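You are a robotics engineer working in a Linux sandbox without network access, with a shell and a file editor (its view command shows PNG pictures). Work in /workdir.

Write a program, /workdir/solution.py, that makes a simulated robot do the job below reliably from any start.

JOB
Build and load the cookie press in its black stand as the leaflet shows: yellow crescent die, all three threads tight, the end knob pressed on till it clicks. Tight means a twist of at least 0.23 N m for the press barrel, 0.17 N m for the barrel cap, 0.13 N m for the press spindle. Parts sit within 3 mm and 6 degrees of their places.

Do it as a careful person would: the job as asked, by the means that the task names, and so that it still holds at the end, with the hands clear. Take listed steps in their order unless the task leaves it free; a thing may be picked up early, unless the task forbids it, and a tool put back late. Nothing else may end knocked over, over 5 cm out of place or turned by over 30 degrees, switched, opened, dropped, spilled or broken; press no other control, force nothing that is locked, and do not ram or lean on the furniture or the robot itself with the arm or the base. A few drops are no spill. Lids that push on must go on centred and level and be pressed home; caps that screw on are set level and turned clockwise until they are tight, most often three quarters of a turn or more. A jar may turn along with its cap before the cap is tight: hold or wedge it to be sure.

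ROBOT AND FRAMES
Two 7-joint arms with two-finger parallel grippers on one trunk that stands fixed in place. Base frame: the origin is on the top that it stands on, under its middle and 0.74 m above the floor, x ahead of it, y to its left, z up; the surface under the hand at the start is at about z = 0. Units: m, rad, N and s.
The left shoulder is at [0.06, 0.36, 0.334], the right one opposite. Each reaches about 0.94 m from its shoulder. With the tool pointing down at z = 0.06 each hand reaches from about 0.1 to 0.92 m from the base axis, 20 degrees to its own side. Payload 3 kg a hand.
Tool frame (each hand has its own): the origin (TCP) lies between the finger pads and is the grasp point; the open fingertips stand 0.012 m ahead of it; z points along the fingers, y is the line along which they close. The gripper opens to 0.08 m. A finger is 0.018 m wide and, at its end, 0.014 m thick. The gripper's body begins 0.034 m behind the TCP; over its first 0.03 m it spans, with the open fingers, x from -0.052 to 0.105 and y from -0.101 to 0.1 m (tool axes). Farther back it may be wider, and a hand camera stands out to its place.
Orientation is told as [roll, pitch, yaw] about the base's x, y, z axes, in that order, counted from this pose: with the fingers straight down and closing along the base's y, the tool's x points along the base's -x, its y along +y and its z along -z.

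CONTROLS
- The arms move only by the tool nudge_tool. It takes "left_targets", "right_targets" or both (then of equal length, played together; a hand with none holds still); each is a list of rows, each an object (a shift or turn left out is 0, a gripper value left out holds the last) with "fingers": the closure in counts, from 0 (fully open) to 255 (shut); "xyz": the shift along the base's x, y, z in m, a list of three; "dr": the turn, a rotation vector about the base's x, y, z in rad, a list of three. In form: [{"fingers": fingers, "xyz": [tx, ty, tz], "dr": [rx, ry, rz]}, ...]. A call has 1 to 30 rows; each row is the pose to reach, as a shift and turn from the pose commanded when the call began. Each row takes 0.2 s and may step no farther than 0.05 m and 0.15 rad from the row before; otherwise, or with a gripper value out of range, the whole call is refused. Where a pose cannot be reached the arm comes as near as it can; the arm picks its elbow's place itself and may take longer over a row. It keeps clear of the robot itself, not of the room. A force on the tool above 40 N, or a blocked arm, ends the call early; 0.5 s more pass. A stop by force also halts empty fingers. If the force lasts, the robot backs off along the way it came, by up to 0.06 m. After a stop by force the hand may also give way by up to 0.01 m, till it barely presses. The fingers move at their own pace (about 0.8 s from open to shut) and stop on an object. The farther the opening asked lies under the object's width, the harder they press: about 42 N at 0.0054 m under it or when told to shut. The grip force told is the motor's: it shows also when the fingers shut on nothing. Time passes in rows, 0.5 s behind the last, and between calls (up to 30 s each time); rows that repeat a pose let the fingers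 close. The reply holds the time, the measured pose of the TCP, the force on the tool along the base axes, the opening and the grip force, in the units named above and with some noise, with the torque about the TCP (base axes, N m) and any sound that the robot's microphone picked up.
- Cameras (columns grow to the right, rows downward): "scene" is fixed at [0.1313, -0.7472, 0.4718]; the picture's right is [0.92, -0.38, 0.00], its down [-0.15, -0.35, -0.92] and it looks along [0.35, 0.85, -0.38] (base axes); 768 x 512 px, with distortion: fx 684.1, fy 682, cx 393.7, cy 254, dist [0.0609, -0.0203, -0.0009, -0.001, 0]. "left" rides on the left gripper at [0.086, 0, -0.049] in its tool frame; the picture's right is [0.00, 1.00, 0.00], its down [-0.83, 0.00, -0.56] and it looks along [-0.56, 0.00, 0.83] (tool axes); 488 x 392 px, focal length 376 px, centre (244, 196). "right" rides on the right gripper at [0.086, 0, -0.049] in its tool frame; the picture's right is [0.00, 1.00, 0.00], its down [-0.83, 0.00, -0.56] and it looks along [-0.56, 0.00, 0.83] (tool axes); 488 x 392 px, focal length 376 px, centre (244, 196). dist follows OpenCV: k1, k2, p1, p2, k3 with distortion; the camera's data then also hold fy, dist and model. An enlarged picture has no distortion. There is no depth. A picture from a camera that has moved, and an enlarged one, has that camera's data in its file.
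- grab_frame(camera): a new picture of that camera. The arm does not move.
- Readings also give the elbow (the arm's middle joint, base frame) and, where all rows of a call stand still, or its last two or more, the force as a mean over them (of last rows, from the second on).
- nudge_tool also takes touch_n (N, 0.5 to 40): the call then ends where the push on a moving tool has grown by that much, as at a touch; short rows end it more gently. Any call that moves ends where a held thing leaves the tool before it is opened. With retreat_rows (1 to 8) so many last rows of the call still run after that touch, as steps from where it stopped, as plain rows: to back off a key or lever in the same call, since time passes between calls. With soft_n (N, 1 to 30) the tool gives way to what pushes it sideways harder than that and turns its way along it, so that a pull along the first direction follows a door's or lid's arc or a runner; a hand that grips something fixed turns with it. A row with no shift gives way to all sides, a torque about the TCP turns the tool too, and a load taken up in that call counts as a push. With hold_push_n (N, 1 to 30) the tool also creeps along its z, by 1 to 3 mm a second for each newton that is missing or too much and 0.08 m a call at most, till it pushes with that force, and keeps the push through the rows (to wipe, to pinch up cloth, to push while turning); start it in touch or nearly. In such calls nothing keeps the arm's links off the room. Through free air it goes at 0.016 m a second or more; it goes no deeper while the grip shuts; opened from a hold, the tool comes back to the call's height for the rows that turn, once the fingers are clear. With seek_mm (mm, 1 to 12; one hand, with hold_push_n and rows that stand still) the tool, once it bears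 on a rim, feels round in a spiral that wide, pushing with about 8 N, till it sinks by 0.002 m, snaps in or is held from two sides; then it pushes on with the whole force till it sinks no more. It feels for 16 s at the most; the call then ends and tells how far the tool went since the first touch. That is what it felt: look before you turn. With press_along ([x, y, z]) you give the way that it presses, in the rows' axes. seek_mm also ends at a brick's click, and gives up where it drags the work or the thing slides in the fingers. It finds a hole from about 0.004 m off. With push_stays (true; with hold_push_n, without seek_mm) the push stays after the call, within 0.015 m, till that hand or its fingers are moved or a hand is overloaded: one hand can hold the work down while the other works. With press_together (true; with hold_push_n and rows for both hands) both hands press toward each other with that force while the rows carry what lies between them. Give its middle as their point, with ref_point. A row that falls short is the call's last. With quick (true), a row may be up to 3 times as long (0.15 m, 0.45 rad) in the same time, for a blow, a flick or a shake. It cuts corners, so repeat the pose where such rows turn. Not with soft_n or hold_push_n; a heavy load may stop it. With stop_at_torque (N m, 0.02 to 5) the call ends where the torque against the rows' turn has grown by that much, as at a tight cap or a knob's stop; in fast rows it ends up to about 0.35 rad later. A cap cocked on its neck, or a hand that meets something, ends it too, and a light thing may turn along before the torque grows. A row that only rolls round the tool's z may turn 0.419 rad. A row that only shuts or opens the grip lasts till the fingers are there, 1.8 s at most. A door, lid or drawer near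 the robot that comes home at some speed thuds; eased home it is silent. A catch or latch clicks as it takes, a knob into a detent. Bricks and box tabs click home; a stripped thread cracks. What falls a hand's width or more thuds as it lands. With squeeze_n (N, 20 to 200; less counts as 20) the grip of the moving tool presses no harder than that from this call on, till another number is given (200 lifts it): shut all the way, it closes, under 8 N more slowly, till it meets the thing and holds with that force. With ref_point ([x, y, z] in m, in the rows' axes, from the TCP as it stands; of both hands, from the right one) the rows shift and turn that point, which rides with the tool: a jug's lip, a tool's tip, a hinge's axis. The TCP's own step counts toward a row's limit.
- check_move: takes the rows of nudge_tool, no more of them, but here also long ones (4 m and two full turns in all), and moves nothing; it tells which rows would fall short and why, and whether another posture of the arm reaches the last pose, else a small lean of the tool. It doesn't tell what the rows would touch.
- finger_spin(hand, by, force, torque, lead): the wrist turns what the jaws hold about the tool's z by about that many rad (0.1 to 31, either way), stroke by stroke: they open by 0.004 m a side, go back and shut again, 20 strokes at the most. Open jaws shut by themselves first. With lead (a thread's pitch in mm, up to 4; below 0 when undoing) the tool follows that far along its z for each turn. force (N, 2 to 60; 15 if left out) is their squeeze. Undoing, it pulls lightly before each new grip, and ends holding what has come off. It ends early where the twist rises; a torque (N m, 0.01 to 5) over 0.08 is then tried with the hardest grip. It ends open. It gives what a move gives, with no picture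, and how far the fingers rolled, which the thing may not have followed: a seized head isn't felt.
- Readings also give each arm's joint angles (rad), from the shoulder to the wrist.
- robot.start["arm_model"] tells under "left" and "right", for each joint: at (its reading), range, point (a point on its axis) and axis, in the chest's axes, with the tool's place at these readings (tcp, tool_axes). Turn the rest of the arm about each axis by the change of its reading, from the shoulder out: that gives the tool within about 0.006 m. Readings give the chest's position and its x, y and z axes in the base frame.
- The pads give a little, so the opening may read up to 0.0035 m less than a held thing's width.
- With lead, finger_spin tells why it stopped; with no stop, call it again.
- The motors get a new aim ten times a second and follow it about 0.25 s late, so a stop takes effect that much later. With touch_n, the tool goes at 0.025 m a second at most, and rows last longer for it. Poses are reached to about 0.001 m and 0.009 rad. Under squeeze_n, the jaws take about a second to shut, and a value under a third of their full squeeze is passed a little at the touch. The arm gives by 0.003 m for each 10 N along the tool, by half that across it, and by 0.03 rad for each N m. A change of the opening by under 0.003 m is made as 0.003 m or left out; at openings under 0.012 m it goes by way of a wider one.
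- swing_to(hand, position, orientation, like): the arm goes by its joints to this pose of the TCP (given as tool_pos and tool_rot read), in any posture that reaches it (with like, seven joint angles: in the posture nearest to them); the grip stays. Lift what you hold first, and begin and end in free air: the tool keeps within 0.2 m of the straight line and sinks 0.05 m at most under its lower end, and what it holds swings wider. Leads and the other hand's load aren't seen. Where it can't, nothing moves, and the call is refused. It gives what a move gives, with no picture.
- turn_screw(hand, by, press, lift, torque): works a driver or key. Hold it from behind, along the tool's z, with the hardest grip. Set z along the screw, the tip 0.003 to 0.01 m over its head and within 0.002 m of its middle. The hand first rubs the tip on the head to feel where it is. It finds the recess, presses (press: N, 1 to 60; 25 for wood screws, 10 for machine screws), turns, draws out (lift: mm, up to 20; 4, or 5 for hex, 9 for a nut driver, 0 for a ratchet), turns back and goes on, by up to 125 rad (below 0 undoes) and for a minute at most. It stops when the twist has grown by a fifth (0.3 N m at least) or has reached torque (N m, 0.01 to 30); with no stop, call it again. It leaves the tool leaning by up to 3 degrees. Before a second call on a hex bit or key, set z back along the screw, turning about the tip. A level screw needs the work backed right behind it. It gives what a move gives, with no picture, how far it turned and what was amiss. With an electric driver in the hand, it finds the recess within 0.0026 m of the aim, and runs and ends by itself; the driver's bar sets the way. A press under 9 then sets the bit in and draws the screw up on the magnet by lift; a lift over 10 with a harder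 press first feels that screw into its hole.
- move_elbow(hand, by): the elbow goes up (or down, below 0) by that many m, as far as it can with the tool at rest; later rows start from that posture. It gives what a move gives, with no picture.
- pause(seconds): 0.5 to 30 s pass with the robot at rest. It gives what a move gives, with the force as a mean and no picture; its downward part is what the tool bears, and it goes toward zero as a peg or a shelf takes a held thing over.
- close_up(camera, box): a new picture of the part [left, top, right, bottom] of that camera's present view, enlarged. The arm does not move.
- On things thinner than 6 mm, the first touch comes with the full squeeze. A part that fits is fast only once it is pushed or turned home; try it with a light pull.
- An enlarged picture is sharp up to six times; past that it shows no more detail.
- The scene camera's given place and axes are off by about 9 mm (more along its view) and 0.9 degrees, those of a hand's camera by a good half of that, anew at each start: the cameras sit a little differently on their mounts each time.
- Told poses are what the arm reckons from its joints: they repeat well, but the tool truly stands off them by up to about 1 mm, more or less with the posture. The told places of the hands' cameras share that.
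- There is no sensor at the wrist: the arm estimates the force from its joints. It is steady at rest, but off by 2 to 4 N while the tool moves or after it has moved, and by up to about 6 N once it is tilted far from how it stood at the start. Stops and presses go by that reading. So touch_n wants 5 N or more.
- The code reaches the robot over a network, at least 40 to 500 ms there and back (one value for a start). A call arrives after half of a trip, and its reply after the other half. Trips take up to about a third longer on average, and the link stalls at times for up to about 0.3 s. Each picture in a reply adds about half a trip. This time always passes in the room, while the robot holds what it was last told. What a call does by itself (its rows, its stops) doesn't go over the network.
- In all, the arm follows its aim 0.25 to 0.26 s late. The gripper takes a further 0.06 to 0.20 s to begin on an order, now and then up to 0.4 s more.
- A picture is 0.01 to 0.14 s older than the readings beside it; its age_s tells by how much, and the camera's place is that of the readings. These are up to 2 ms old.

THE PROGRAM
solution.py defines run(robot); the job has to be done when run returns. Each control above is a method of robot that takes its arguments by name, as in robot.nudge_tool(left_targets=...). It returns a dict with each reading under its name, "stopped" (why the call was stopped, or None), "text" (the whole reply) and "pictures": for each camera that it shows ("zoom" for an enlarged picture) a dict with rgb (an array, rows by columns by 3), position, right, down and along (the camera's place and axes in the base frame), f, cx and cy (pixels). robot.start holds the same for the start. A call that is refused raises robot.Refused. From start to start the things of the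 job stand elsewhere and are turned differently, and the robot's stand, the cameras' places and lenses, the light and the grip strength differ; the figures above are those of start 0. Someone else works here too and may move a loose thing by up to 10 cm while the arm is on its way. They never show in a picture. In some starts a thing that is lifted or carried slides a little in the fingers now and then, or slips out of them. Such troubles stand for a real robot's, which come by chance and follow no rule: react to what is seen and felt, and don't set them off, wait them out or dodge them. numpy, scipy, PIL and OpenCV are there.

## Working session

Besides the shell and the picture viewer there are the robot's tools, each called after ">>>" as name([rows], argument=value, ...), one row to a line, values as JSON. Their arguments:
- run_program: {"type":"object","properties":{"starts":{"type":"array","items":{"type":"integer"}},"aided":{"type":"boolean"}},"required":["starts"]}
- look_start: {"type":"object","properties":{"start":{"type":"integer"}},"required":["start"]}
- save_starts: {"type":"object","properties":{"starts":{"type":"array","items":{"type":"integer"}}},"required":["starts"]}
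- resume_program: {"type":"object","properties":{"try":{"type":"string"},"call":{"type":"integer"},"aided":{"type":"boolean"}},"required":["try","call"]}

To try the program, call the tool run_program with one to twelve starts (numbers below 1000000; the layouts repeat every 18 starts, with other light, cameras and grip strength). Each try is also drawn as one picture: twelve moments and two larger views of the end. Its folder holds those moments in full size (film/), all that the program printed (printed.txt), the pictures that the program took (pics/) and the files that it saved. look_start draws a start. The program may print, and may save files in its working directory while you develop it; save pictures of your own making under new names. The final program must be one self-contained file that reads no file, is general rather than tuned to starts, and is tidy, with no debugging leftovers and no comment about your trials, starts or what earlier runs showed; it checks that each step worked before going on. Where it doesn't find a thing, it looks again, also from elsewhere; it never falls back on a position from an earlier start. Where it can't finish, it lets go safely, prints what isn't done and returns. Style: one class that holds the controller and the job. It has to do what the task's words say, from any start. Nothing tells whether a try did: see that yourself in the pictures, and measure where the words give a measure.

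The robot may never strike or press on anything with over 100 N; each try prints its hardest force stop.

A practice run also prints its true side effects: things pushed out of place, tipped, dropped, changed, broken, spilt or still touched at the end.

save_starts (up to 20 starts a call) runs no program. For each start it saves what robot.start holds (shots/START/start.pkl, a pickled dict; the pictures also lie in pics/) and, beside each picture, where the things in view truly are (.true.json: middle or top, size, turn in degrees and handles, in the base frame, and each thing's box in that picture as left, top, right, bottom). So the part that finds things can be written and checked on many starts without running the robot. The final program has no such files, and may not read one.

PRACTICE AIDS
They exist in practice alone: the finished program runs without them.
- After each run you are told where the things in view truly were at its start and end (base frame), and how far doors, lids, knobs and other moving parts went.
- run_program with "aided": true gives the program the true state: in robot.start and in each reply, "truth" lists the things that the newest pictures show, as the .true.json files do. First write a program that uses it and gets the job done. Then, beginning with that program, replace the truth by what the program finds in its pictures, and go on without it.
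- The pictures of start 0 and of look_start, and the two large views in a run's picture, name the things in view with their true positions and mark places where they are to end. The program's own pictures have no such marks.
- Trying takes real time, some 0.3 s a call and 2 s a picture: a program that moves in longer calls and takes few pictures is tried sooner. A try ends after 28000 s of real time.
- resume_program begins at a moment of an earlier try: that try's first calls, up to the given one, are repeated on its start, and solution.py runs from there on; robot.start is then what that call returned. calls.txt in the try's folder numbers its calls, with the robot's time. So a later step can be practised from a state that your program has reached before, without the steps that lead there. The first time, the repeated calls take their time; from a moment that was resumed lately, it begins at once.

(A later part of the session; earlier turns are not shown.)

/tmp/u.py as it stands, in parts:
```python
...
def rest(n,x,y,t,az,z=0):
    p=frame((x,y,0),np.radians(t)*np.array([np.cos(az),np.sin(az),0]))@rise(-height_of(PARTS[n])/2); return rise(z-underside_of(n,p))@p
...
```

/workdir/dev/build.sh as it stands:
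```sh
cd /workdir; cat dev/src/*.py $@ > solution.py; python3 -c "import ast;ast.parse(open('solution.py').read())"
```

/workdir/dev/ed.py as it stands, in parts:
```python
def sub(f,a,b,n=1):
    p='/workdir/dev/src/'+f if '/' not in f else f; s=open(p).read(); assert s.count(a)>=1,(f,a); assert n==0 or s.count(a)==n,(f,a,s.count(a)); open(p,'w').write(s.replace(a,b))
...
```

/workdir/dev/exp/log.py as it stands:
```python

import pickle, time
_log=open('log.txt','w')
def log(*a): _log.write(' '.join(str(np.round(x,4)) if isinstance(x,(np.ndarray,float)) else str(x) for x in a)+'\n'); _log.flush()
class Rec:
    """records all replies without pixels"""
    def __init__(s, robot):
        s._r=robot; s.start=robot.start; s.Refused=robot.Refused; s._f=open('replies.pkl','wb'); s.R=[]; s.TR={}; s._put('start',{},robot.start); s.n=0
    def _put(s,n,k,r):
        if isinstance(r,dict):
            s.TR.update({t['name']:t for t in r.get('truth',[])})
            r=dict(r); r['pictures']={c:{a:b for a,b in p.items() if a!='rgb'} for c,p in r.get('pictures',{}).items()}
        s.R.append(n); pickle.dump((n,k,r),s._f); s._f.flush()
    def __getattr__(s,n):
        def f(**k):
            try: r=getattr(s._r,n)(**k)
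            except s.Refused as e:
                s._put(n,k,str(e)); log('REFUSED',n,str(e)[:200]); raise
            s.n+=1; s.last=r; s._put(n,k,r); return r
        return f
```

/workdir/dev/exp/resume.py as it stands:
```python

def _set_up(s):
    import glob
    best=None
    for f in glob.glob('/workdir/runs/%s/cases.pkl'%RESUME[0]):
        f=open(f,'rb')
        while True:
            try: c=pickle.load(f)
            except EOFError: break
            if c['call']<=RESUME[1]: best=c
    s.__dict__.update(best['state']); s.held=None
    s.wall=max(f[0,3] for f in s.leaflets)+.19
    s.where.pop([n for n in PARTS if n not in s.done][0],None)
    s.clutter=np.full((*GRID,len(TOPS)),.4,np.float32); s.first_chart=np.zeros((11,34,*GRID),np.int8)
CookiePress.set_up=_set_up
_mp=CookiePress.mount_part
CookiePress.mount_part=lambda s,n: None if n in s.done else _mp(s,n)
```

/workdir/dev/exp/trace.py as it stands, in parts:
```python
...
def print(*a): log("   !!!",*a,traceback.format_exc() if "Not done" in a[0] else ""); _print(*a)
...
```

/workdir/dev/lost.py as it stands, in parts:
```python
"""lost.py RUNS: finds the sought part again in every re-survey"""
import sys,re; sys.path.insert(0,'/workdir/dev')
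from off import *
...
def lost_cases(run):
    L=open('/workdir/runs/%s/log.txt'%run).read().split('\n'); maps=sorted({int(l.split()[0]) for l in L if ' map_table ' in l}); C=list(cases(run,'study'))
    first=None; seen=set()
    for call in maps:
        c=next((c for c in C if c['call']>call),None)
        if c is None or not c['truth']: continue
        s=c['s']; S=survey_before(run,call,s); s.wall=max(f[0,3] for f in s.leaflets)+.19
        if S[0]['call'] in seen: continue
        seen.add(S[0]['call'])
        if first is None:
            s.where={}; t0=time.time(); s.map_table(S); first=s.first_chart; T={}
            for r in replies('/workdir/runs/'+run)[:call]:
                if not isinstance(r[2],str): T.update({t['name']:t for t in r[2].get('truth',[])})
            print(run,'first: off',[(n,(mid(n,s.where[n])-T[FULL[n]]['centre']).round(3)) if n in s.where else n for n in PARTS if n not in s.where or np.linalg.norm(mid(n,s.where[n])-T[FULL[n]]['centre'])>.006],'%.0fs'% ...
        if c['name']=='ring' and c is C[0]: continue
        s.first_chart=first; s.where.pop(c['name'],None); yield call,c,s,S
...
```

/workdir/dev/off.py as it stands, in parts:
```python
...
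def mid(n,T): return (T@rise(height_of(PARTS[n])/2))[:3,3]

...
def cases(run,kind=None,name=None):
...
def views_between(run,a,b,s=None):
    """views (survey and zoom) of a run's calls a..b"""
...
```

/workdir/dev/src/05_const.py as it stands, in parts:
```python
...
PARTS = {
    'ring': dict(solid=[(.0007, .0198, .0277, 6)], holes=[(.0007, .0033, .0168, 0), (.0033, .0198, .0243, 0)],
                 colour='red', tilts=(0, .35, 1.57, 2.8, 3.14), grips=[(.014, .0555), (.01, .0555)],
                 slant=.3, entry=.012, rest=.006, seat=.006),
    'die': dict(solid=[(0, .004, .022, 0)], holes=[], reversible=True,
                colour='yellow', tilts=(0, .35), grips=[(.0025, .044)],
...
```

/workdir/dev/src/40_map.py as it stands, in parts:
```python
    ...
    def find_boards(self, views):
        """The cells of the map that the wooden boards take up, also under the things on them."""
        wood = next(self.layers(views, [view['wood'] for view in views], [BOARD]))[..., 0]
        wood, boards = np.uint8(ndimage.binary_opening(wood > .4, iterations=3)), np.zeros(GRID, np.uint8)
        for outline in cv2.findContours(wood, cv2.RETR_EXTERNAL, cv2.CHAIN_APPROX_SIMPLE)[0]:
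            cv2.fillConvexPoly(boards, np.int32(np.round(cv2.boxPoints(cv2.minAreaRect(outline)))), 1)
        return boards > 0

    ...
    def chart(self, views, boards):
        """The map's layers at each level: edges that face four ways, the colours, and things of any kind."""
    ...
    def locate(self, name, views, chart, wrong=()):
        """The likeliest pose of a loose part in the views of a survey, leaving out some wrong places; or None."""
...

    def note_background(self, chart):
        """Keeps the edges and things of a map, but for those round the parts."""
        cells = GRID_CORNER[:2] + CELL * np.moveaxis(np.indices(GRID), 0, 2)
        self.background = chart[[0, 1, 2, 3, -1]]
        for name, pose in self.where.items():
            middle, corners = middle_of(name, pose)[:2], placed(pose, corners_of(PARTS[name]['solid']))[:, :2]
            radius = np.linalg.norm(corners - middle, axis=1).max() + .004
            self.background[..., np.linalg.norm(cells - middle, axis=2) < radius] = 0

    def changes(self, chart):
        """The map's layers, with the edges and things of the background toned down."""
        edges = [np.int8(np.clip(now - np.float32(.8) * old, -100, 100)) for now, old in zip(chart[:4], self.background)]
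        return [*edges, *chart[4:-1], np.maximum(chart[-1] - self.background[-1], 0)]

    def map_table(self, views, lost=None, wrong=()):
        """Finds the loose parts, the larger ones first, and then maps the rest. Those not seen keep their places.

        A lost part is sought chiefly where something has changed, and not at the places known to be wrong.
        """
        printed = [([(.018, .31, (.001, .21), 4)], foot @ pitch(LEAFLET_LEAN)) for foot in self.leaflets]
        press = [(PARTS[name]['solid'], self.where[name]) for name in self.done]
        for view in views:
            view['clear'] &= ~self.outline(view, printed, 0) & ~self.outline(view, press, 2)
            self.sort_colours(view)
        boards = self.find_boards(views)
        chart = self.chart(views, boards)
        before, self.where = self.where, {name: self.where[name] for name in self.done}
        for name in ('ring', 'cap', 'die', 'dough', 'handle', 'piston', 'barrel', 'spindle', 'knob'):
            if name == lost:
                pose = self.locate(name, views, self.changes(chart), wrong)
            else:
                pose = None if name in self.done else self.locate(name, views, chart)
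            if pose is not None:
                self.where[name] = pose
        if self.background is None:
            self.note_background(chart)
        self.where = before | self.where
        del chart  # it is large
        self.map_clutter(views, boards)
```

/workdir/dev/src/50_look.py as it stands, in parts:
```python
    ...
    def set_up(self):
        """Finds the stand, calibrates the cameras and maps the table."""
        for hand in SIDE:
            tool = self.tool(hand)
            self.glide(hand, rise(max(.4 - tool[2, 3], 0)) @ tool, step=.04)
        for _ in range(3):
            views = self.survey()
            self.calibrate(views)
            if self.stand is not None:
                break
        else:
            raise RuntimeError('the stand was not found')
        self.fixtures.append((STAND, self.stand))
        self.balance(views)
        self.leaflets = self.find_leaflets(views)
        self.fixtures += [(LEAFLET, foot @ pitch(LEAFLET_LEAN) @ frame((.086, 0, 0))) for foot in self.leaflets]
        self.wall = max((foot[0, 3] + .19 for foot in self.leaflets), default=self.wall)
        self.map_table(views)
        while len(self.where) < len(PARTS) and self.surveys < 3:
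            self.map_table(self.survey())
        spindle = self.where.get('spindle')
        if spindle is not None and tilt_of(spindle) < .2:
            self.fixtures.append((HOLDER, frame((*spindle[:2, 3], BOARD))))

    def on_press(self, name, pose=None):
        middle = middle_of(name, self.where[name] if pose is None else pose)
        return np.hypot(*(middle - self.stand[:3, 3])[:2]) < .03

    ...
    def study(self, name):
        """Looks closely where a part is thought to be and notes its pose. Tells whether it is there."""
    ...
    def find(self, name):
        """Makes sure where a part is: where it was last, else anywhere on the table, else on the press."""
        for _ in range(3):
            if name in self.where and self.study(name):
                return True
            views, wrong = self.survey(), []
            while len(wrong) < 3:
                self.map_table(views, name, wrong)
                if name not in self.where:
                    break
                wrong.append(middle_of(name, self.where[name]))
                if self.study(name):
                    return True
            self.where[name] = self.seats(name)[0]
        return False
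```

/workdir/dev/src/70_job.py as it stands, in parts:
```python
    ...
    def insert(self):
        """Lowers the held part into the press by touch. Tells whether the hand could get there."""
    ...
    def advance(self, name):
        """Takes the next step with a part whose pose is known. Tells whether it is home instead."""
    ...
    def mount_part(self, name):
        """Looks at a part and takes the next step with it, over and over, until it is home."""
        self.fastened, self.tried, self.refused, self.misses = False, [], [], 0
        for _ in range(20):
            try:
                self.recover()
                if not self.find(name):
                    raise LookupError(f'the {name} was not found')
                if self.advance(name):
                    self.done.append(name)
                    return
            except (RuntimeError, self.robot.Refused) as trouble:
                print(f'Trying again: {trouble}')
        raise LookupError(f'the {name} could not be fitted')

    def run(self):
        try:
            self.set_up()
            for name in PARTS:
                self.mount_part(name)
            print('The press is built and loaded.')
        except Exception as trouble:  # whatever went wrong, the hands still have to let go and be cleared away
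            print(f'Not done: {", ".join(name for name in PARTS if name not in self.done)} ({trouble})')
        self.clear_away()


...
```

```bash
cd /workdir; python3 - <<'EOF'
import sys; sys.path.insert(0,'dev')
from ed import *
sub('40_map.py','''        del chart  # it is large
''','')
sub('40_map.py','''    def map_table(self, views, lost=None, wrong=()):
        """Finds the loose parts, the larger ones first, and then maps the rest. Those not seen keep their places.

        A lost part is sought chiefly where something has changed, and not at the places known to be wrong.
        """
''','''    def map_table(self, views, lost=None, wrong=(), moved=False):
        """Finds the loose parts, the larger ones first, and then maps the rest. Those not seen keep their places.

        A lost part isn't sought at the places known to be wrong; if it has moved, chiefly where something has changed.
        """
''')
sub('40_map.py','self.locate(name, views, self.changes(chart), wrong)','self.locate(name, views, self.changes(chart) if moved else chart, wrong)')
sub('50_look.py','''        for _ in range(3):
            if name in self.where and self.study(name):''','''        for moved in (True, False, True, False):
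            if name in self.where and self.study(name):''')
sub('50_look.py','self.map_table(views, name, wrong)','self.map_table(views, name, wrong, moved)')
sub('70_job.py','''        self.fastened, self.tried, self.refused, self.misses = False, [], [], 0
        for _ in range(20):
''','''        for step in range(20):
''')
sub('70_job.py','''                if self.advance(name):
''','''                if name == 'knob' and step and not self.on_press(name):  # the loose handle may have come off meanwhile
                    self.done.remove('handle')
                    self.mount_part('handle')
                if name in self.where and self.advance(name):
''')
sub('70_job.py','''            for name in PARTS:
                self.mount_part(name)
''','''            for name in PARTS:
                self.fastened, self.tried, self.refused, self.misses = False, [], [], 0
                self.mount_part(name)
''')
sub('/workdir/dev/lost.py','first_chart','background',0)
sub('/workdir/dev/exp/resume.py','s.first_chart=np.zeros((11,','s.background=np.zeros((5,')
EOF
cat > dev/same.py <<'EOF'
"""every part, sought as lost in the very survey that made the background"""
import sys; sys.path.insert(0,'/workdir/dev')
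from off import *
from multiprocessing import Pool
def work(run):
    c=next(cases(run,'study')); s=c['s']; S=[v for v in views_between(run,1,c['call']-8,s) if not v['zoom']][:12]
    s.where={}; s.map_table(S); W=dict(s.where); ch=s.changes(s.chart(S,s.find_boards(S))); out=[]
    for n in W:
        s.where={k:v for k,v in W.items() if k!=n}; p=s.locate(n,S,ch)
        out.append((n,None if p is None else round(float(np.linalg.norm(mid(n,p)-mid(n,W[n]))),3)))
    print(run,out,flush=True)
with Pool(2) as p: p.map(work,sys.argv[1:],1)
EOF
python3 dev/same.py 034_start37 034_start42; python3 dev/lost.py $(cd runs; ls -d 034*); cat dev/exp/trace.py | head -60
```

```text
034_start37 [('ring', 0.0), ('cap', 0.0), ('die', 0.0), ('dough', 0.0), ('handle', 0.0), ('piston', 0.0), ('barrel', 0.0), ('spindle', 0.0), ('knob', 0.0)]
034_start42 [('ring', 0.0), ('cap', 0.0), ('die', 0.0), ('dough', 0.0), ('handle', 0.0), ('piston', 0.0), ('barrel', 0.0), ('spindle', 0.0), ('knob', 0.0)]
034_start37 first: off [] 24s
034_start42 first: off [] 30s
034_start37 266 barrel [0.193, -0.092, 0.052] t156 | 0
034_start42 246 barrel [0.143, -0.025, 0.048] t0 | 0
034_start37 315 barrel [0.193, -0.092, 0.052] t156 | 0
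034_start43 first: off [] 27s
034_start45 first: off [] 29s
034_start43 265 dough [0.309, 0.212, 0.034] t180 | 0
034_start45 143 barrel [0.295, 0.383, 0.033] t93 | 0
034_start46 first: off [] 26s
034_start47 first: off [] 23s
034_start49 first: off [] 21s
034_start49 175 barrel [0.303, 0.431, 0.033] t93 | 0
034_start47 286 barrel [0.262, 0.322, 0.056] t0 | 0
034_start50 first: off [] 19s

import traceback
_N={'ring':'nose ring','die':'crescent die','barrel':'press barrel','dough':'dough log','piston':'press piston','cap':'barrel cap','spindle':'press spindle','handle':'cross handle','knob':'end knob'}
def _p(T): return '[%.4f %.4f %.4f t%.1f y%.1f]'%(*T[:3,3],np.degrees(min(tilt_of(T),tilt_of(T@DOWN))),np.degrees(yaw_of(T)))
def _tr(s,n):
    t=s.robot.TR.get(_N[n]); return 'true %s t%s y%s'%(t['centre'],t.get('tilt'),t.get('yaw')) if t else ''
def _w(s,n): return '%s mid %s t%.1f y%.1f %s'%(n,middle_of(n,s.where[n]).round(4),np.degrees(tilt_of(s.where[n])),np.degrees(yaw_of(s.where[n])),_tr(s,n)) if n in s.where else n+' unknown '+_tr(s,n)
def _g(g): return '[%.1f %.1f %.1f | %.1f %.1f %.1f]'%(*(g[:3,3]*1e3),*np.degrees(g[:2,2]),np.degrees(yaw_of(g@DOWN)))
def _hook(name,after):
    f=getattr(CookiePress,name)
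    def g(s,*a,**k):
        t=time.process_time(); r=f(s,*a,**k); m=after(s,r,*a,**k)
        if m: log('%4d %4.0f'%(len(s.robot.R)-1,s.now['clock']),name,m,'(%.0fs)'%(time.process_time()-t) if time.process_time()-t>3 else '')
        return r
    setattr(CookiePress,name,g)
_hook('calibrate',lambda s,r,*a:(_p(s.stand) if s.stand is not None else 'None')+str([(s.offsets[h]*1e3).round(1).tolist() for h in SIDE]))
_hook('map_table',lambda s,r,v,*a:'%d views; missing %s; leaflets %s'%(len(v),[n for n in PARTS if n not in s.where],[_p(f) for f in s.leaflets]))
_hook('study',lambda s,r,n:_w(s,n)+' share %.2f'%s._sh)
_hook('approach',lambda s,r,n:'%s tool %s grip %s direct %s'%(r[0],_p(r[1]),_g(np.linalg.inv(r[1])@s.where[n]),r[3]) if r else 'none')
_hook('shove',lambda s,r,n:'done')
_hook('roll',lambda s,r,n:'done '+_tr(s,n))
_hook('in_the_way',lambda s,r,n:r)
_hook('fasten',lambda s,r,n:'done')
_hook('turn_in',lambda s,r,h,e:_p(s.tool(h)))
_hook('pick',lambda s,r,*a:'open %.4f force %.1f grip %s'%(s.now[s.held[0]+'_opening'],s.now[s.held[0]+'_grip_force'],_g(s.held[2])))
_hook('check_grip',lambda s,r:_g(s.held[2])+' mid %s '%middle_of(s.held[1],s.tool(s.held[0])@s.held[2]).round(4)+_tr(s,s.held[1])+' share %.2f'%s._sh)
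_hook('glide',lambda s,r,h,goal,step=0,**k:'%s goal %s at %s %s F%s'%(h,_p(goal),_p(s.tool(h)),('touch' if 'as was asked' in r else r[20:90]) if r else '',s.now[h+'_wrist_force']) if r or k.get('touch_n',7)!=7 else '')
_hook('press',lambda s,r,h,f,**k:'%s at %s %s'%(k,_p(s.tool(h)),_txt(r)))
_hook('put_down',lambda s,r:'done')
_hook('travel',lambda s,r,h,q:'' if r else 'no way '+h)
_hook('call',lambda s,r,c,**k:_p(s.tool(k['hand']))+' '+_txt(r) if c=='finger_spin' else _txt(r) if 'heard' in r['text'] else '')
def _txt(r): return ' / '.join(l for l in r['text'].split('\n') if not any(l.strip().startswith(w) for w in ('left','right','clock','chest')))[:420]
_fit=CookiePress.fit
def _fit2(s,shape,pose,views,reaches,*a):
    r=_fit(s,shape,pose,views,reaches,*a); s._all=getattr(s,'_all',[])+[r[1].mean()]
    if a and len(reaches)==4 and (np.abs((r[0]-pose)[:3,3]).max()>.0012 or r[1].mean()<.45): log('          last look: shift',((r[0]-pose)[:3,3]*1e3).round(1),'share %.2f'%r[1].mean())
    return r
CookiePress.fit=_fit2
def _sh(s): v=max(getattr(s,'_all',[]) or [0]); s._all=[]; return v
CookiePress._sh=property(_sh)
_pic=CookiePress.picture
def _pic2(s,*a): s._all=[]; return _pic(s,*a)
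CookiePress.picture=_pic2
_print=print
def print(*a): log("   !!!",*a,traceback.format_exc() if "Not done" in a[0] else ""); _print(*a)
def run(robot):
    try: CookiePress(Rec(robot)).run()
    except Exception: log(traceback.format_exc()); raise
```

```bash
cd /workdir; df -h . | tail -1; cp -r dev/src dev/old/src_036; bash dev/build.sh dev/exp/log.py dev/exp/trace.py dev/exp/cases.py
```

```text
/dev/vda        252G  3.0G   79G   4% /
```

>>> run_program(starts=[108,109,112,113,114,115,116,117,121,124,125,129], aided=true)

```text
start 108: the program ran to its end; ended at 1380 s after 482 calls; force stops 1, the hardest at 40 N; side effects: none; picture: runs/036_start108/film.png
truly, at the start (base frame, m): nose ring middle [0.386, 0.198, 0.017], turned -91.0 degrees; crescent die middle [0.236, 0.268, 0.018], turned -80.0 degrees; dough log middle [0.337, 0.276, 0.034], turned -172.0 degrees; press piston middle [0.286, 0.015, 0.024], turned -31.0 degrees; cross handle middle [0.224, -0.14, 0.012], turned -108.0 degrees; press barrel middle [0.327, 0.362, 0.033], turned -59.0 degrees; barrel cap middle [0.362, -0.007, 0.023], turned 114.0 degrees; press spindle middle [0.36, -0.21, 0.063], turned -90.0 degrees; end knob middle [0.415, -0.22, 0.012], turned -83.0 degrees; cookie press leaflet middle [0.574, 0.05, 0.133], turned -81.0 degrees; spindle board middle [0.32, -0.125, 0.019], turned -90.0 degrees; thumb nut middle [0.46, 0.47, 0.008], turned -90.0 degrees; upper bearing block middle [0.393, 0.505, 0.019], turned -90.0 degrees; dough chute middle [0.47, 0.58, 0.017], turned -90.0 degrees; middle bearing block middle [0.325, 0.505, 0.021], turned -90.0 degrees; upper bearing block middle [0.393, 0.575, 0.019], turned -90.0 degrees
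truly, at the end (base frame, m): nose ring middle [0.33, 0.08, 0.016], turned -30.0 degrees; crescent die middle [0.33, 0.08, 0.011], turned -75.0 degrees; dough log middle [0.33, 0.08, 0.039], turned -164.0 degrees; press piston middle [0.33, 0.08, 0.085], turned -5.0 degrees; cross handle middle [0.329, 0.08, 0.198], turned -27.0 degrees; press barrel middle [0.33, 0.08, 0.06], turned -59.0 degrees; barrel cap middle [0.33, 0.08, 0.112], turned 101.0 degrees; press spindle middle [0.33, 0.08, 0.16], turned -150.0 degrees; end knob middle [0.33, 0.08, 0.214], turned -31.0 degrees; bridge bar middle [0.467, 0.77, 0.006], turned -90.0 degrees
The press is built and loaded.

start 109: the program ran to its end; ended at 1824 s after 671 calls; force stops 0; side effects: none; picture: runs/036_start109/film.png
truly, at the start (base frame, m): nose ring middle [0.37, 0.082, 0.018], turned -31.0 degrees; crescent die middle [0.245, 0.173, 0.018], turned -92.0 degrees; dough log middle [0.343, 0.176, 0.034], turned -114.0 degrees; press piston middle [0.222, -0.125, 0.025], turned 129.0 degrees; cross handle middle [0.266, -0.263, 0.015], turned -151.0 degrees; press barrel middle [0.38, 0.365, 0.025], turned -135.0 degrees; barrel cap middle [0.38, -0.113, 0.023], turned -38.0 degrees; press spindle middle [0.36, -0.31, 0.063], turned -90.0 degrees; end knob middle [0.453, -0.227, 0.009], turned -61.0 degrees; cookie press leaflet middle [0.582, -0.031, 0.133], turned -96.0 degrees; spindle board middle [0.32, -0.225, 0.019], turned -90.0 degrees; die board middle [0.29, 0.172, 0.008], turned -92.0 degrees; thumb nut middle [0.46, 0.37, 0.008], turned -90.0 degrees; flower die middle [0.242, 0.088, 0.018], turned -92.0 degrees
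truly, at the end (base frame, m): nose ring middle [0.33, -0.02, 0.016], turned -31.0 degrees; dough log middle [0.332, -0.02, 0.039], turned -149.0 degrees; press piston middle [0.33, -0.019, 0.085], turned -164.0 degrees; cross handle middle [0.33, -0.02, 0.198], turned -97.0 degrees; press barrel middle [0.33, -0.02, 0.06], turned -154.0 degrees; barrel cap middle [0.33, -0.02, 0.112], turned -34.0 degrees; press spindle middle [0.33, -0.02, 0.16], turned -157.0 degrees; end knob middle [0.33, -0.02, 0.215], turned -146.0 degrees; dough chute middle [0.47, 0.86, 0.017], turned -90.0 degrees
Trying again: the ring did not come up with the hand
Trying again: the piston is no longer where it was
The press is built and loaded.

start 112: the program ran to its end; ended at 1318 s after 455 calls; force stops 0; side effects: none; picture: runs/036_start112/film.png
truly, at the start (base frame, m): nose ring middle [0.351, 0.094, 0.016], turned 77.0 degrees; crescent die middle [0.218, 0.185, 0.018], turned -94.0 degrees; dough log middle [0.331, 0.185, 0.034], turned 25.0 degrees; press piston middle [0.248, -0.338, 0.028], turned -58.0 degrees; cross handle middle [0.324, -0.219, 0.015], turned 132.0 degrees; press barrel middle [0.31, 0.295, 0.03], turned 25.0 degrees; barrel cap middle [0.368, -0.111, 0.02], turned 138.0 degrees; press spindle middle [0.31, -0.31, 0.063], turned -90.0 degrees; end knob middle [0.174, -0.141, 0.009], turned 10.0 degrees; cookie press leaflet middle [0.544, -0.086, 0.133], turned -93.0 degrees; spindle board middle [0.27, -0.225, 0.019], turned -90.0 degrees; thumb nut middle [0.41, 0.37, 0.008], turned -90.0 degrees; die board middle [0.262, 0.182, 0.008], turned -94.0 degrees; upper bearing block middle [0.343, 0.405, 0.019], turned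 -90.0 degrees; dough chute middle [0.42, 0.48, 0.017], turned -90.0 degrees
truly, at the end (base frame, m): nose ring middle [0.28, -0.02, 0.016], turned 149.0 degrees; crescent die middle [0.281, -0.019, 0.011], turned -70.0 degrees; dough log middle [0.28, -0.02, 0.039], turned 19.0 degrees; press barrel middle [0.28, -0.02, 0.06], turned 53.0 degrees; barrel cap middle [0.28, -0.02, 0.112], turned 102.0 degrees; end knob middle [0.227, -0.253, 0.017], turned 6.0 degrees; spindle board middle [0.269, -0.223, 0.019], turned -90.0 degrees; flower die middle [0.212, 0.1, 0.018], turned -94.0 degrees; cookie press leaflet middle [0.544, -0.086, 0.133], turned -93.0 degrees; die board middle [0.263, 0.182, 0.008], turned -94.0 degrees
Trying again: the knob did not go in
Trying again: the left arm finds no way aside
Trying again: the left arm finds no way aside
Trying again: the left arm finds no way aside
Trying again: the left arm finds no way aside
Trying again: the left arm finds no way aside
Trying again: the left arm finds no way aside
Trying again: the left arm finds no way aside
Trying again: the left arm finds no way aside
Trying again: the left arm finds no way aside
Trying again: the left arm finds no way aside
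Trying again: the left arm finds no way aside
Trying again: the left arm finds no way aside
Trying again: the left arm finds no way aside
Trying again: the left arm finds no way aside
Trying again: the left arm finds no way aside
Trying again: the left arm finds no way aside
Trying again: the left arm finds no way aside
Trying again: the left arm finds no way aside
Trying again: the left arm finds no way aside
Trying again: the left arm finds no way aside
Not done: handle, knob (the handle could not be fitted)

start 113: the program ran to its end; ended at 1871 s after 692 calls; force stops 0; side effects: none; picture: runs/036_start113/film.png
truly, at the start (base frame, m): nose ring middle [0.407, 0.252, 0.018], turned 94.0 degrees; crescent die middle [0.273, 0.298, 0.018], turned -88.0 degrees; dough log middle [0.335, 0.321, 0.034], turned -92.0 degrees; press piston middle [0.404, -0.034, 0.028], turned 12.0 degrees; cross handle middle [0.245, -0.171, 0.015], turned 146.0 degrees; press barrel middle [0.532, 0.319, 0.025], turned 155.0 degrees; barrel cap middle [0.274, -0.266, 0.02], turned -123.0 degrees; press spindle middle [0.36, -0.21, 0.063], turned -90.0 degrees; end knob middle [0.369, 0.014, 0.009], turned 150.0 degrees; cookie press leaflet middle [0.601, 0.073, 0.133], turned -82.0 degrees; thumb nut middle [0.46, 0.47, 0.008], turned -90.0 degrees; die board middle [0.318, 0.3, 0.008], turned -88.0 degrees; flower die middle [0.276, 0.214, 0.018], turned -88.0 degrees; upper bearing block middle [0.393, 0.505, 0.019], turned -90.0 degrees; spindle board middle [0.32, -0.125, 0.019], turned -90.0 degrees; star die middle [0.269, 0.383, 0.018], turned -88.0 degrees
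truly, at the end (base frame, m): nose ring middle [0.33, 0.08, 0.016], turned 149.0 degrees; dough log middle [0.33, 0.081, 0.039], turned -125.0 degrees; cross handle middle [0.33, 0.08, 0.198], turned -151.0 degrees; press barrel middle [0.33, 0.08, 0.06], turned 56.0 degrees; barrel cap middle [0.33, 0.08, 0.112], turned -151.0 degrees; press spindle middle [0.33, 0.08, 0.16], turned -151.0 degrees; end knob middle [0.369, 0.014, 0.009], turned 150.0 degrees
Not done: knob (the knob was not found)

start 114: the program ran to its end; ended at 1557 s after 545 calls; force stops 0; side effects: none; picture: runs/036_start114/film.png
truly, at the start (base frame, m): nose ring middle [0.365, 0.049, 0.017], turned 146.0 degrees; crescent die middle [0.275, 0.185, 0.018], turned -90.0 degrees; dough log middle [0.352, 0.178, 0.034], turned -143.0 degrees; press piston middle [0.274, -0.324, 0.028], turned 156.0 degrees; cross handle middle [0.219, -0.135, 0.014], turned 105.0 degrees; press barrel middle [0.457, 0.329, 0.025], turned 48.0 degrees; barrel cap middle [0.405, -0.125, 0.02], turned 179.0 degrees; press spindle middle [0.328, -0.313, 0.063], turned -97.0 degrees; end knob middle [0.292, -0.122, 0.017], turned -121.0 degrees; spindle board middle [0.299, -0.224, 0.019], turned -97.0 degrees; cookie press leaflet middle [0.583, -0.038, 0.133], turned -95.0 degrees; thumb nut middle [0.46, 0.37, 0.008], turned -90.0 degrees; die board middle [0.32, 0.185, 0.008], turned -90.0 degrees; upper bearing block middle [0.393, 0.405, 0.019], turned -90.0 degrees; star die middle [0.275, 0.27, 0.018], turned -90.0 degrees; flower die middle [0.275, 0.1, 0.018], turned -90.0 degrees
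truly, at the end (base frame, m): nose ring middle [0.33, -0.02, 0.016], turned 149.0 degrees; dough log middle [0.332, -0.02, 0.039], turned -168.0 degrees; cross handle middle [0.33, -0.02, 0.198], turned -175.0 degrees; press barrel middle [0.33, -0.02, 0.06], turned 149.0 degrees; barrel cap middle [0.33, -0.02, 0.112], turned 150.0 degrees; press spindle middle [0.33, -0.02, 0.16], turned -174.0 degrees; end knob middle [0.33, -0.02, 0.214], turned -83.0 degrees
Trying again: the piston is no longer where it was
The press is built and loaded.

start 115: the program ran to its end; ended at 1489 s after 511 calls; force stops 0; side effects: none; picture: runs/036_start115/film.png
truly, at the start (base frame, m): nose ring middle [0.373, 0.123, 0.018], turned -27.0 degrees; crescent die middle [0.268, 0.217, 0.018], turned -98.0 degrees; dough log middle [0.443, 0.201, 0.017], turned 82.0 degrees; press piston middle [0.303, -0.085, 0.024], turned 95.0 degrees; cross handle middle [0.244, -0.268, 0.015], turned 64.0 degrees; press barrel middle [0.365, 0.289, 0.056], turned -98.0 degrees; barrel cap middle [0.401, -0.15, 0.023], turned 58.0 degrees; press spindle middle [0.36, -0.31, 0.063], turned -90.0 degrees; end knob middle [0.219, -0.167, 0.009], turned -179.0 degrees; cookie press leaflet middle [0.598, 0.065, 0.133], turned -84.0 degrees; die board middle [0.313, 0.211, 0.008], turned -98.0 degrees; thumb nut middle [0.46, 0.37, 0.008], turned -90.0 degrees; spindle board middle [0.32, -0.225, 0.019], turned -90.0 degrees; flower die middle [0.256, 0.133, 0.018], turned -98.0 degrees; star die middle [0.281, 0.301, 0.018], turned -98.0 degrees; upper bearing block middle [0.393, 0.405, 0.019], turned -90.0 degrees
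truly, at the end (base frame, m): nose ring middle [0.33, -0.02, 0.016], turned 29.0 degrees; crescent die middle [0.331, -0.021, 0.011], turned -68.0 degrees; dough log middle [0.333, -0.021, 0.039], turned -24.0 degrees; press piston middle [0.33, -0.02, 0.085], turned 78.0 degrees; cross handle middle [0.33, -0.02, 0.198], turned 124.0 degrees; press barrel middle [0.33, -0.02, 0.06], turned -110.0 degrees; barrel cap middle [0.33, -0.02, 0.112], turned 68.0 degrees; press spindle middle [0.33, -0.02, 0.16], turned -175.0 degrees; end knob middle [0.33, -0.02, 0.214], turned -119.0 degrees; plain roller middle [0.356, 0.929, 0.036], turned -90.0 degrees; handwheel roller middle [0.266, 0.92, 0.036], turned -90.0 degrees; dough chute middle [0.47, 0.86, 0.017], turned -90.0 degrees; roller rest middle [0.31, 0.935, 0.02], turned -90.0 degrees
The press is built and loaded.

start 116: the program ran to its end; ended at 1400 s after 493 calls; force stops 0; side effects: none; picture: runs/036_start116/film.png
truly, at the start (base frame, m): nose ring middle [0.335, 0.198, 0.016], turned 44.0 degrees; crescent die middle [0.198, 0.284, 0.018], turned -92.0 degrees; dough log middle [0.323, 0.294, 0.034], turned -171.0 degrees; press piston middle [0.251, -0.178, 0.028], turned -19.0 degrees; cross handle middle [0.193, -0.259, 0.015], turned 157.0 degrees; press barrel middle [0.325, 0.373, 0.031], turned -138.0 degrees; barrel cap middle [0.27, -0.074, 0.023], turned -148.0 degrees; press spindle middle [0.282, -0.278, 0.063], turned -91.0 degrees; end knob middle [0.323, -0.296, 0.017], turned 44.0 degrees; cookie press leaflet middle [0.544, 0.091, 0.133], turned -96.0 degrees; spindle board middle [0.244, -0.192, 0.019], turned -91.0 degrees; thumb nut middle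 [0.41, 0.42, 0.008], turned -90.0 degrees; die board middle [0.243, 0.283, 0.008], turned -92.0 degrees; upper bearing block middle [0.343, 0.455, 0.019], turned -90.0 degrees; flower die middle [0.195, 0.2, 0.018], turned -92.0 degrees
truly, at the end (base frame, m): nose ring middle [0.28, 0.03, 0.016], turned 151.0 degrees; crescent die middle [0.28, 0.03, 0.011], turned -33.0 degrees; dough log middle [0.281, 0.03, 0.039], turned 157.0 degrees; press piston middle [0.28, 0.03, 0.085], turned 11.0 degrees; cross handle middle [0.28, 0.029, 0.198], turned -149.0 degrees; press barrel middle [0.28, 0.03, 0.06], turned 13.0 degrees; barrel cap middle [0.28, 0.03, 0.112], turned -159.0 degrees; press spindle middle [0.28, 0.03, 0.16], turned -149.0 degrees; end knob middle [0.28, 0.03, 0.214], turned 76.0 degrees; dough roller leaflet middle [0.584, 0.72, 0.133], turned -90.0 degrees
The press is built and loaded.

start 117: the program ran to its end; ended at 1687 s after 599 calls; force stops 0; side effects: none; picture: runs/036_start117/film.png
truly, at the start (base frame, m): nose ring middle [0.318, 0.217, 0.018], turned 77.0 degrees; crescent die middle [0.201, 0.321, 0.018], turned -93.0 degrees; dough log middle [0.263, 0.306, 0.034], turned -111.0 degrees; press piston middle [0.22, -0.261, 0.028], turned -126.0 degrees; cross handle middle [0.222, -0.084, 0.015], turned -37.0 degrees; press barrel middle [0.275, 0.38, 0.033], turned 98.0 degrees; barrel cap middle [0.344, -0.052, 0.023], turned 55.0 degrees; press spindle middle [0.284, -0.252, 0.063], turned -111.0 degrees; end knob middle [0.268, -0.189, 0.017], turned -49.0 degrees; thumb nut middle [0.41, 0.47, 0.008], turned -90.0 degrees; dough chute middle [0.42, 0.58, 0.017], turned -90.0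 degrees; upper bearing block middle [0.343, 0.505, 0.019], turned -90.0 degrees; cookie press leaflet middle [0.529, 0.043, 0.133], turned -86.0 degrees; upper bearing block middle [0.343, 0.575, 0.019], turned -90.0 degrees; middle bearing block middle [0.275, 0.505, 0.021], turned -90.0 degrees; middle bearing block middle [0.275, 0.575, 0.021], turned -90.0 degrees
truly, at the end (base frame, m): nose ring middle [0.28, 0.08, 0.016], turned 89.0 degrees; crescent die middle [0.28, 0.081, 0.011], turned -29.0 degrees; dough log middle [0.282, 0.081, 0.039], turned -147.0 degrees; cross handle middle [0.28, 0.08, 0.198], turned -3.0 degrees; press barrel middle [0.28, 0.08, 0.06], turned -48.0 degrees; barrel cap middle [0.28, 0.08, 0.112], turned 48.0 degrees; press spindle middle [0.28, 0.08, 0.16], turned 116.0 degrees; end knob middle [0.28, 0.08, 0.214], turned 12.0 degrees; dough roller leaflet middle [0.584, 0.77, 0.133], turned -90.0 degrees; bridge bar middle [0.417, 0.77, 0.006], turned -90.0 degrees; dough chute middle [0.42, 0.96, 0.017], turned -90.0 degrees
Trying again: the left arm was stopped on its way: stopped (left hand): the held thing left the tool; the commanded pose is now the measured one
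The press is built and loaded.

start 121: the program ran to its end; ended at 2010 s after 715 calls; force stops 0; side effects: none; picture: runs/036_start121/film.png
truly, at the start (base frame, m): nose ring middle [0.387, 0.268, 0.015], turned -154.0 degrees; crescent die middle [0.233, 0.342, 0.018], turned -84.0 degrees; dough log middle [0.415, 0.361, 0.017], turned 94.0 degrees; press piston middle [0.247, -0.028, 0.028], turned -19.0 degrees; cross handle middle [0.31, -0.107, 0.015], turned -7.0 degrees; press barrel middle [0.296, 0.463, 0.033], turned -166.0 degrees; barrel cap middle [0.352, 0.064, 0.022], turned -61.0 degrees; press spindle middle [0.36, -0.16, 0.063], turned -90.0 degrees; end knob middle [0.369, -0.215, 0.009], turned 92.0 degrees; thumb nut middle [0.46, 0.52, 0.008], turned -90.0 degrees; cookie press leaflet middle [0.589, 0.16, 0.133], turned -81.0 degrees; upper bearing block middle [0.393, 0.555, 0.019], turned -90.0 degrees; dough chute middle [0.47, 0.63, 0.017], turned -90.0 degrees; spindle board middle [0.32, -0.075, 0.019], turned -90.0 degrees; middle bearing block middle [0.325, 0.555, 0.021], turned -90.0 degrees; upper bearing block middle [0.393, 0.625, 0.019], turned -90.0 degrees
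truly, at the end (base frame, m): nose ring middle [0.33, 0.13, 0.016], turned -88.0 degrees; dough log middle [0.329, 0.131, 0.039], turned -27.0 degrees; press piston middle [0.33, 0.131, 0.085], turned -6.0 degrees; cross handle middle [0.33, 0.13, 0.198], turned 64.0 degrees; press barrel middle [0.33, 0.13, 0.06], turned -25.0 degrees; barrel cap middle [0.33, 0.13, 0.112], turned -46.0 degrees; press spindle middle [0.33, 0.13, 0.16], turned -175.0 degrees; end knob middle [0.33, 0.13, 0.214], turned 141.0 degrees; bridge bar middle [0.467, 0.82, 0.006], turned -90.0 degrees
Trying again: the barrel did not come up with the hand
Trying again: the barrel cannot be reached
Trying again: the barrel cannot be reached
Trying again: there is no room to put the barrel down
Trying again: the knob is no longer where it was
The press is built and loaded.

start 124: the program ran to its end; ended at 1558 s after 526 calls; force stops 0; side effects: none; picture: runs/036_start124/film.png
truly, at the start (base frame, m): nose ring middle [0.379, 0.186, 0.017], turned -147.0 degrees; crescent die middle [0.237, 0.277, 0.018], turned -85.0 degrees; dough log middle [0.342, 0.298, 0.034], turned 1.0 degrees; press piston middle [0.22, -0.034, 0.024], turned -82.0 degrees; cross handle middle [0.29, -0.181, 0.015], turned -1.0 degrees; press barrel middle [0.354, 0.462, 0.025], turned 72.0 degrees; barrel cap middle [0.418, -0.023, 0.02], turned 162.0 degrees; press spindle middle [0.36, -0.21, 0.063], turned -90.0 degrees; end knob middle [0.291, -0.281, 0.009], turned -32.0 degrees; cookie press leaflet middle [0.605, 0.122, 0.133], turned -97.0 degrees; thumb nut middle [0.46, 0.47, 0.008], turned -90.0 degrees; upper bearing block middle [0.393, 0.505, 0.019], turned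 -90.0 degrees; dough chute middle [0.47, 0.58, 0.017], turned -90.0 degrees; spindle board middle [0.32, -0.125, 0.019], turned -90.0 degrees; upper bearing block middle [0.393, 0.575, 0.019], turned -90.0 degrees; middle bearing block middle [0.325, 0.507, 0.021], turned -93.0 degrees
truly, at the end (base frame, m): nose ring middle [0.33, 0.08, 0.016], turned -90.0 degrees; crescent die middle [0.331, 0.079, 0.011], turned -98.0 degrees; dough log middle [0.328, 0.078, 0.039], turned -11.0 degrees; press piston middle [0.33, 0.08, 0.085], turned -28.0 degrees; cross handle middle [0.33, 0.08, 0.198], turned 96.0 degrees; press barrel middle [0.33, 0.08, 0.06], turned 173.0 degrees; barrel cap middle [0.33, 0.08, 0.112], turned 111.0 degrees; press spindle middle [0.33, 0.08, 0.16], turned -153.0 degrees; end knob middle [0.33, 0.08, 0.215], turned -51.0 degrees
The press is built and loaded.

start 125: the program ran to its end; ended at 1105 s after 434 calls; force stops 0; side effects: none; picture: runs/036_start125/film.png
truly, at the start (base frame, m): nose ring middle [0.398, 0.099, 0.015], turned 144.0 degrees; crescent die middle [0.275, 0.235, 0.018], turned -90.0 degrees; dough log middle [0.376, 0.182, 0.034], turned 140.0 degrees; press piston middle [0.244, -0.192, 0.028], turned -151.0 degrees; cross handle middle [0.305, -0.276, 0.015], turned -11.0 degrees; press barrel middle [0.36, 0.361, 0.031], turned -152.0 degrees; barrel cap middle [0.38, -0.182, 0.023], turned 113.0 degrees; press spindle middle [0.377, -0.255, 0.063], turned -76.0 degrees; end knob middle [0.296, -0.179, 0.017], turned 0.0 degrees; cookie press leaflet middle [0.597, 0.112, 0.133], turned -96.0 degrees; spindle board middle [0.318, -0.182, 0.019], turned -76.0 degrees
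truly, at the end (base frame, m): nose ring middle [0.33, 0.03, 0.016], turned 152.0 degrees; crescent die middle [0.329, 0.029, 0.011], turned -92.0 degrees; dough log middle [0.33, 0.031, 0.039], turned 137.0 degrees; press piston middle [0.33, 0.03, 0.085], turned -141.0 degrees; cross handle middle [0.33, 0.03, 0.198], turned 30.0 degrees; press barrel middle [0.33, 0.03, 0.06], turned -81.0 degrees; barrel cap middle [0.33, 0.03, 0.112], turned 134.0 degrees; press spindle middle [0.33, 0.03, 0.16], turned -151.0 degrees; end knob middle [0.33, 0.03, 0.214], turned 58.0 degrees
The press is built and loaded.

start 129: the program ran to its end; ended at 1420 s after 512 calls; force stops 0; side effects: none; picture: runs/036_start129/film.png
truly, at the start (base frame, m): nose ring middle [0.344, 0.008, 0.01], turned 130.0 degrees; crescent die middle [0.185, 0.13, 0.018], turned -94.0 degrees; dough log middle [0.31, 0.143, 0.034], turned 176.0 degrees; press piston middle [0.255, -0.417, 0.024], turned -9.0 degrees; cross handle middle [0.281, -0.156, 0.015], turned 149.0 degrees; press barrel middle [0.275, 0.209, 0.056], turned -94.0 degrees; barrel cap middle [0.171, -0.182, 0.02], turned -85.0 degrees; press spindle middle [0.31, -0.36, 0.063], turned -90.0 degrees; end knob middle [0.365, -0.185, 0.012], turned -173.0 degrees; cookie press leaflet middle [0.523, 0.025, 0.133], turned -84.0 degrees; spindle board middle [0.27, -0.275, 0.019], turned -90.0 degrees; thumb nut middle [0.41, 0.32, 0.008], turned -90.0 degrees
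truly, at the end (base frame, m): nose ring middle [0.28, -0.071, 0.016], turned 150.0 degrees; dough log middle [0.28, -0.07, 0.039], turned -180.0 degrees; press piston middle [0.28, -0.07, 0.085], turned -131.0 degrees; cross handle middle [0.281, -0.07, 0.198], turned 154.0 degrees; press barrel middle [0.28, -0.071, 0.06], turned -121.0 degrees; barrel cap middle [0.28, -0.071, 0.112], turned -106.0 degrees; press spindle middle [0.28, -0.071, 0.16], turned -146.0 degrees; end knob middle [0.28, -0.071, 0.214], turned 169.0 degrees; plain roller middle [0.306, 0.879, 0.036], turned -90.0 degrees; handwheel roller middle [0.216, 0.87, 0.036], turned -90.0 degrees; dough chute middle [0.42, 0.81, 0.017], turned -90.0 degrees; roller rest middle [0.26, 0.885, 0.02], turned -90.0 degrees; thumb nut middle [0.41, 0.93, 0.008], turned -90.0 degrees
Trying again: the cap is no longer where it was
The press is built and loaded.
```

```bash
cd /workdir; cat dev/lg.sh; bash dev/lg.sh 036_start112 "study knob" 22 260; echo; bash dev/lg.sh 036_start113 "map_table" 1 200;  bash dev/lg.sh 036_start113 "study knob" 30 200; echo; bash dev/lg.sh 036_start108 "study knob" 12 330
```

```text
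# lg.sh RUN PATTERN_FROM [LINES]: part of a log
grep -v "no way" /workdir/runs/$1/log.txt | awk "/$2/{f=1} f" | cut -c1-${4:-185} | head -${3:-40}
 413 1213 study knob mid [ 0.1742 -0.1414  0.0074] t0.0 y0.0 true [0.174, -0.141, 0.009] t0 y10.0 share 0.66 (5s)
 415 1232 approach left tool [0.1742 -0.1414 0.0199 t0.0 y30.0] grip [0.0 0.0 20.5 | 0.0 0.0 -150.0] direct True (5s)
 428 1249 pick open 0.0185 force 40.7 grip [-0.2 0.0 20.8 | 0.2 0.0 -149.9] 
 434 1259 check_grip [-0.2 0.0 20.8 | 0.2 0.0 -149.9] mid [ 0.2802 -0.0201  0.235 ] true [0.28, -0.022, 0.236] t0 y67.0 share 0.40 
 438 1266 glide left goal [0.2798 -0.0203 0.2193 t0.2 y90.0] at [0.2799 -0.0209 0.2338 t0.3 y90.0] touch F[-0.2, -0.7, -0.7] 
 439 1283 press {'seek_mm': 4} at [0.2801 -0.0213 0.2336 t0.2 y90.1] the left tool went since the first touch: [0.0, -0.0006, 0.0] / head pan, tilt: [-0.089, 1.141] 
   !!! Trying again: the knob did not go in 
 445 1294 check_grip [-0.3 0.0 20.7 | 0.4 0.0 -149.9] mid [ 0.228  -0.2522  0.0564] true [0.227, -0.253, 0.058] t3 y7.0 share 0.41 
 447 1298 glide left goal [0.2281 -0.2519 0.0228 t0.2 y30.0] at [0.2280 -0.2518 0.0282 t0.2 y30.1] touch F[1.1, -1.4, -0.3] 
 449 1303 put_down done 
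 455 1317 study knob mid [ 0.2265 -0.2529  0.0159] t0.0 y0.1 true [0.227, -0.253, 0.017] t0 y6.0 share 0.64 (5s)
   !!! Not done: handle, knob (the handle could not be fitted) Traceback (most recent call last):
  File "solution.py", line 1561, in run
    self.mount_part(name)
    ~~~~~~~~~~~~~~~^^^^^^
  File "solution.py", line 1548, in mount_part
    self.mount_part('handle')
    ~~~~~~~~~~~~~~~^^^^^^^^^^
  File "solution.py", line 1554, in mount_part
    raise LookupError(f'the {name} could not be fitted')
LookupError: the handle could not be fitted


  70  128 map_table 12 views; missing []; leaflets ['[0.5020 0.0580 0.0000 t0.0 y8.0]', '[0.5400 0.7720 0.0000 t0.0 y0.0]'] (26s)
 459 1352 study knob unknown true [0.369, 0.014, 0.009] t0 y150.0 share 0.41 (5s)
 485 1387 map_table 12 views; missing []; leaflets ['[0.5020 0.0580 0.0000 t0.0 y8.0]', '[0.5400 0.7720 0.0000 t0.0 y0.0]'] (13s)
 495 1419 study knob unknown true [0.369, 0.014, 0.009] t0 y150.0 share 0.41 (5s)
 495 1419 map_table 12 views; missing []; leaflets ['[0.5020 0.0580 0.0000 t0.0 y8.0]', '[0.5400 0.7720 0.0000 t0.0 y0.0]'] (13s)
 507 1460 study knob unknown true [0.369, 0.014, 0.009] t0 y150.0 share 0.38 (4s)
 507 1460 map_table 12 views; missing []; leaflets ['[0.5020 0.0580 0.0000 t0.0 y8.0]', '[0.5400 0.7720 0.0000 t0.0 y0.0]'] (12s)
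 514 1484 study knob unknown true [0.369, 0.014, 0.009] t0 y150.0 share 0.40 (4s)
 522 1503 study knob unknown true [0.369, 0.014, 0.009] t0 y150.0 share 0.34 (4s)
 548 1536 map_table 12 views; missing []; leaflets ['[0.5020 0.0580 0.0000 t0.0 y8.0]', '[0.5400 0.7720 0.0000 t0.0 y0.0]'] (12s)
 558 1567 study knob unknown true [0.369, 0.014, 0.009] t0 y150.0 share 0.41 (5s)
 558 1567 map_table 12 views; missing []; leaflets ['[0.5020 0.0580 0.0000 t0.0 y8.0]', '[0.5400 0.7720 0.0000 t0.0 y0.0]'] (13s)
 567 1596 study knob unknown true [0.369, 0.014, 0.009] t0 y150.0 share 0.39 (5s)
 567 1596 map_table 12 views; missing []; leaflets ['[0.5020 0.0580 0.0000 t0.0 y8.0]', '[0.5400 0.7720 0.0000 t0.0 y0.0]'] (13s)
 576 1626 study knob unknown true [0.369, 0.014, 0.009] t0 y150.0 share 0.39 
 580 1634 study knob unknown true [0.369, 0.014, 0.009] t0 y150.0 share 0.35 
 606 1666 map_table 12 views; missing []; leaflets ['[0.5020 0.0580 0.0000 t0.0 y8.0]', '[0.5400 0.7720 0.0000 t0.0 y0.0]'] (8s)
 616 1689 study knob unknown true [0.369, 0.014, 0.009] t0 y150.0 share 0.41 
 616 1689 map_table 12 views; missing []; leaflets ['[0.5020 0.0580 0.0000 t0.0 y8.0]', '[0.5400 0.7720 0.0000 t0.0 y0.0]'] (9s)
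 627 1720 study knob unknown true [0.369, 0.014, 0.009] t0 y150.0 share 0.35 (4s)
 627 1720 map_table 12 views; missing []; leaflets ['[0.5020 0.0580 0.0000 t0.0 y8.0]', '[0.5400 0.7720 0.0000 t0.0 y0.0]'] (15s)
 635 1749 study knob unknown true [0.369, 0.014, 0.009] t0 y150.0 share 0.40 (4s)
 641 1768 study knob unknown true [0.369, 0.014, 0.009] t0 y150.0 share 0.33 (4s)
 667 1801 map_table 12 views; missing []; leaflets ['[0.5020 0.0580 0.0000 t0.0 y8.0]', '[0.5400 0.7720 0.0000 t0.0 y0.0]'] (12s)
 677 1827 study knob unknown true [0.369, 0.014, 0.009] t0 y150.0 share 0.41 
 677 1827 map_table 12 views; missing []; leaflets ['[0.5020 0.0580 0.0000 t0.0 y8.0]', '[0.5400 0.7720 0.0000 t0.0 y0.0]'] (8s)
 689 1856 study knob unknown true [0.369, 0.014, 0.009] t0 y150.0 share 0.36 
 689 1856 map_table 12 views; missing ['knob']; leaflets ['[0.5020 0.0580 0.0000 t0.0 y8.0]', '[0.5400 0.7720 0.0000 t0.0 y0.0]'] (9s)
   !!! Not done: knob (the knob was not found) Traceback (most recent call last):
  File "solution.py", line 1561, in run
    self.mount_part(name)

 446 1300 study knob mid [ 0.4146 -0.2202  0.0117] t29.9 y99.8 true [0.415, -0.22, 0.012] t29 y-82.0 share 0.59 (5s)
 452 1329 approach right tool [0.4186 -0.2203 0.0186 t29.9 y178.9] grip [-0.0 0.0 16.0 | 0.0 -0.0 -102.5] direct True (6s)
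 465 1345 pick open 0.0189 force 32.3 grip [-0.1 0.0 16.3 | 0.1 0.0 -102.4] 
 470 1351 check_grip [-0.4 0.0 16.1 | 0.3 0.0 -102.4] mid [0.3305 0.0799 0.2358] true [0.331, 0.08, 0.236] t1 y-32.0 share 0.77 
 472 1355 glide right goal [0.3295 0.0798 0.2146 t0.3 y-132.4] at [0.3298 0.0800 0.2221 t0.4 y-132.4] touch F[-1.4, -1.0, 0.3] 
 474 1359 call heard: snap / stops so far: 1, the hardest at 40 N / stopped in row 7 (right hand): the force on the tool passed its limit at 40 N (the readings are from after the stop); the commanded pose is now the measured one 
 474 1359 press {} at [0.3305 0.0808 0.2169 t0.2 y-132.3] heard: snap / stops so far: 1, the hardest at 40 N / stopped in row 7 (right hand): the force on the tool passed its limit at 40 N (the readings are from after the stop); the commanded pose is now the measured one 
 480 1371 study knob mid [0.3293 0.08   0.2131] t2.4 y-0.1 true [0.33, 0.08, 0.214] t0 y-31.0 share 0.68 (5s)
   !!! The press is built and loaded. 
```

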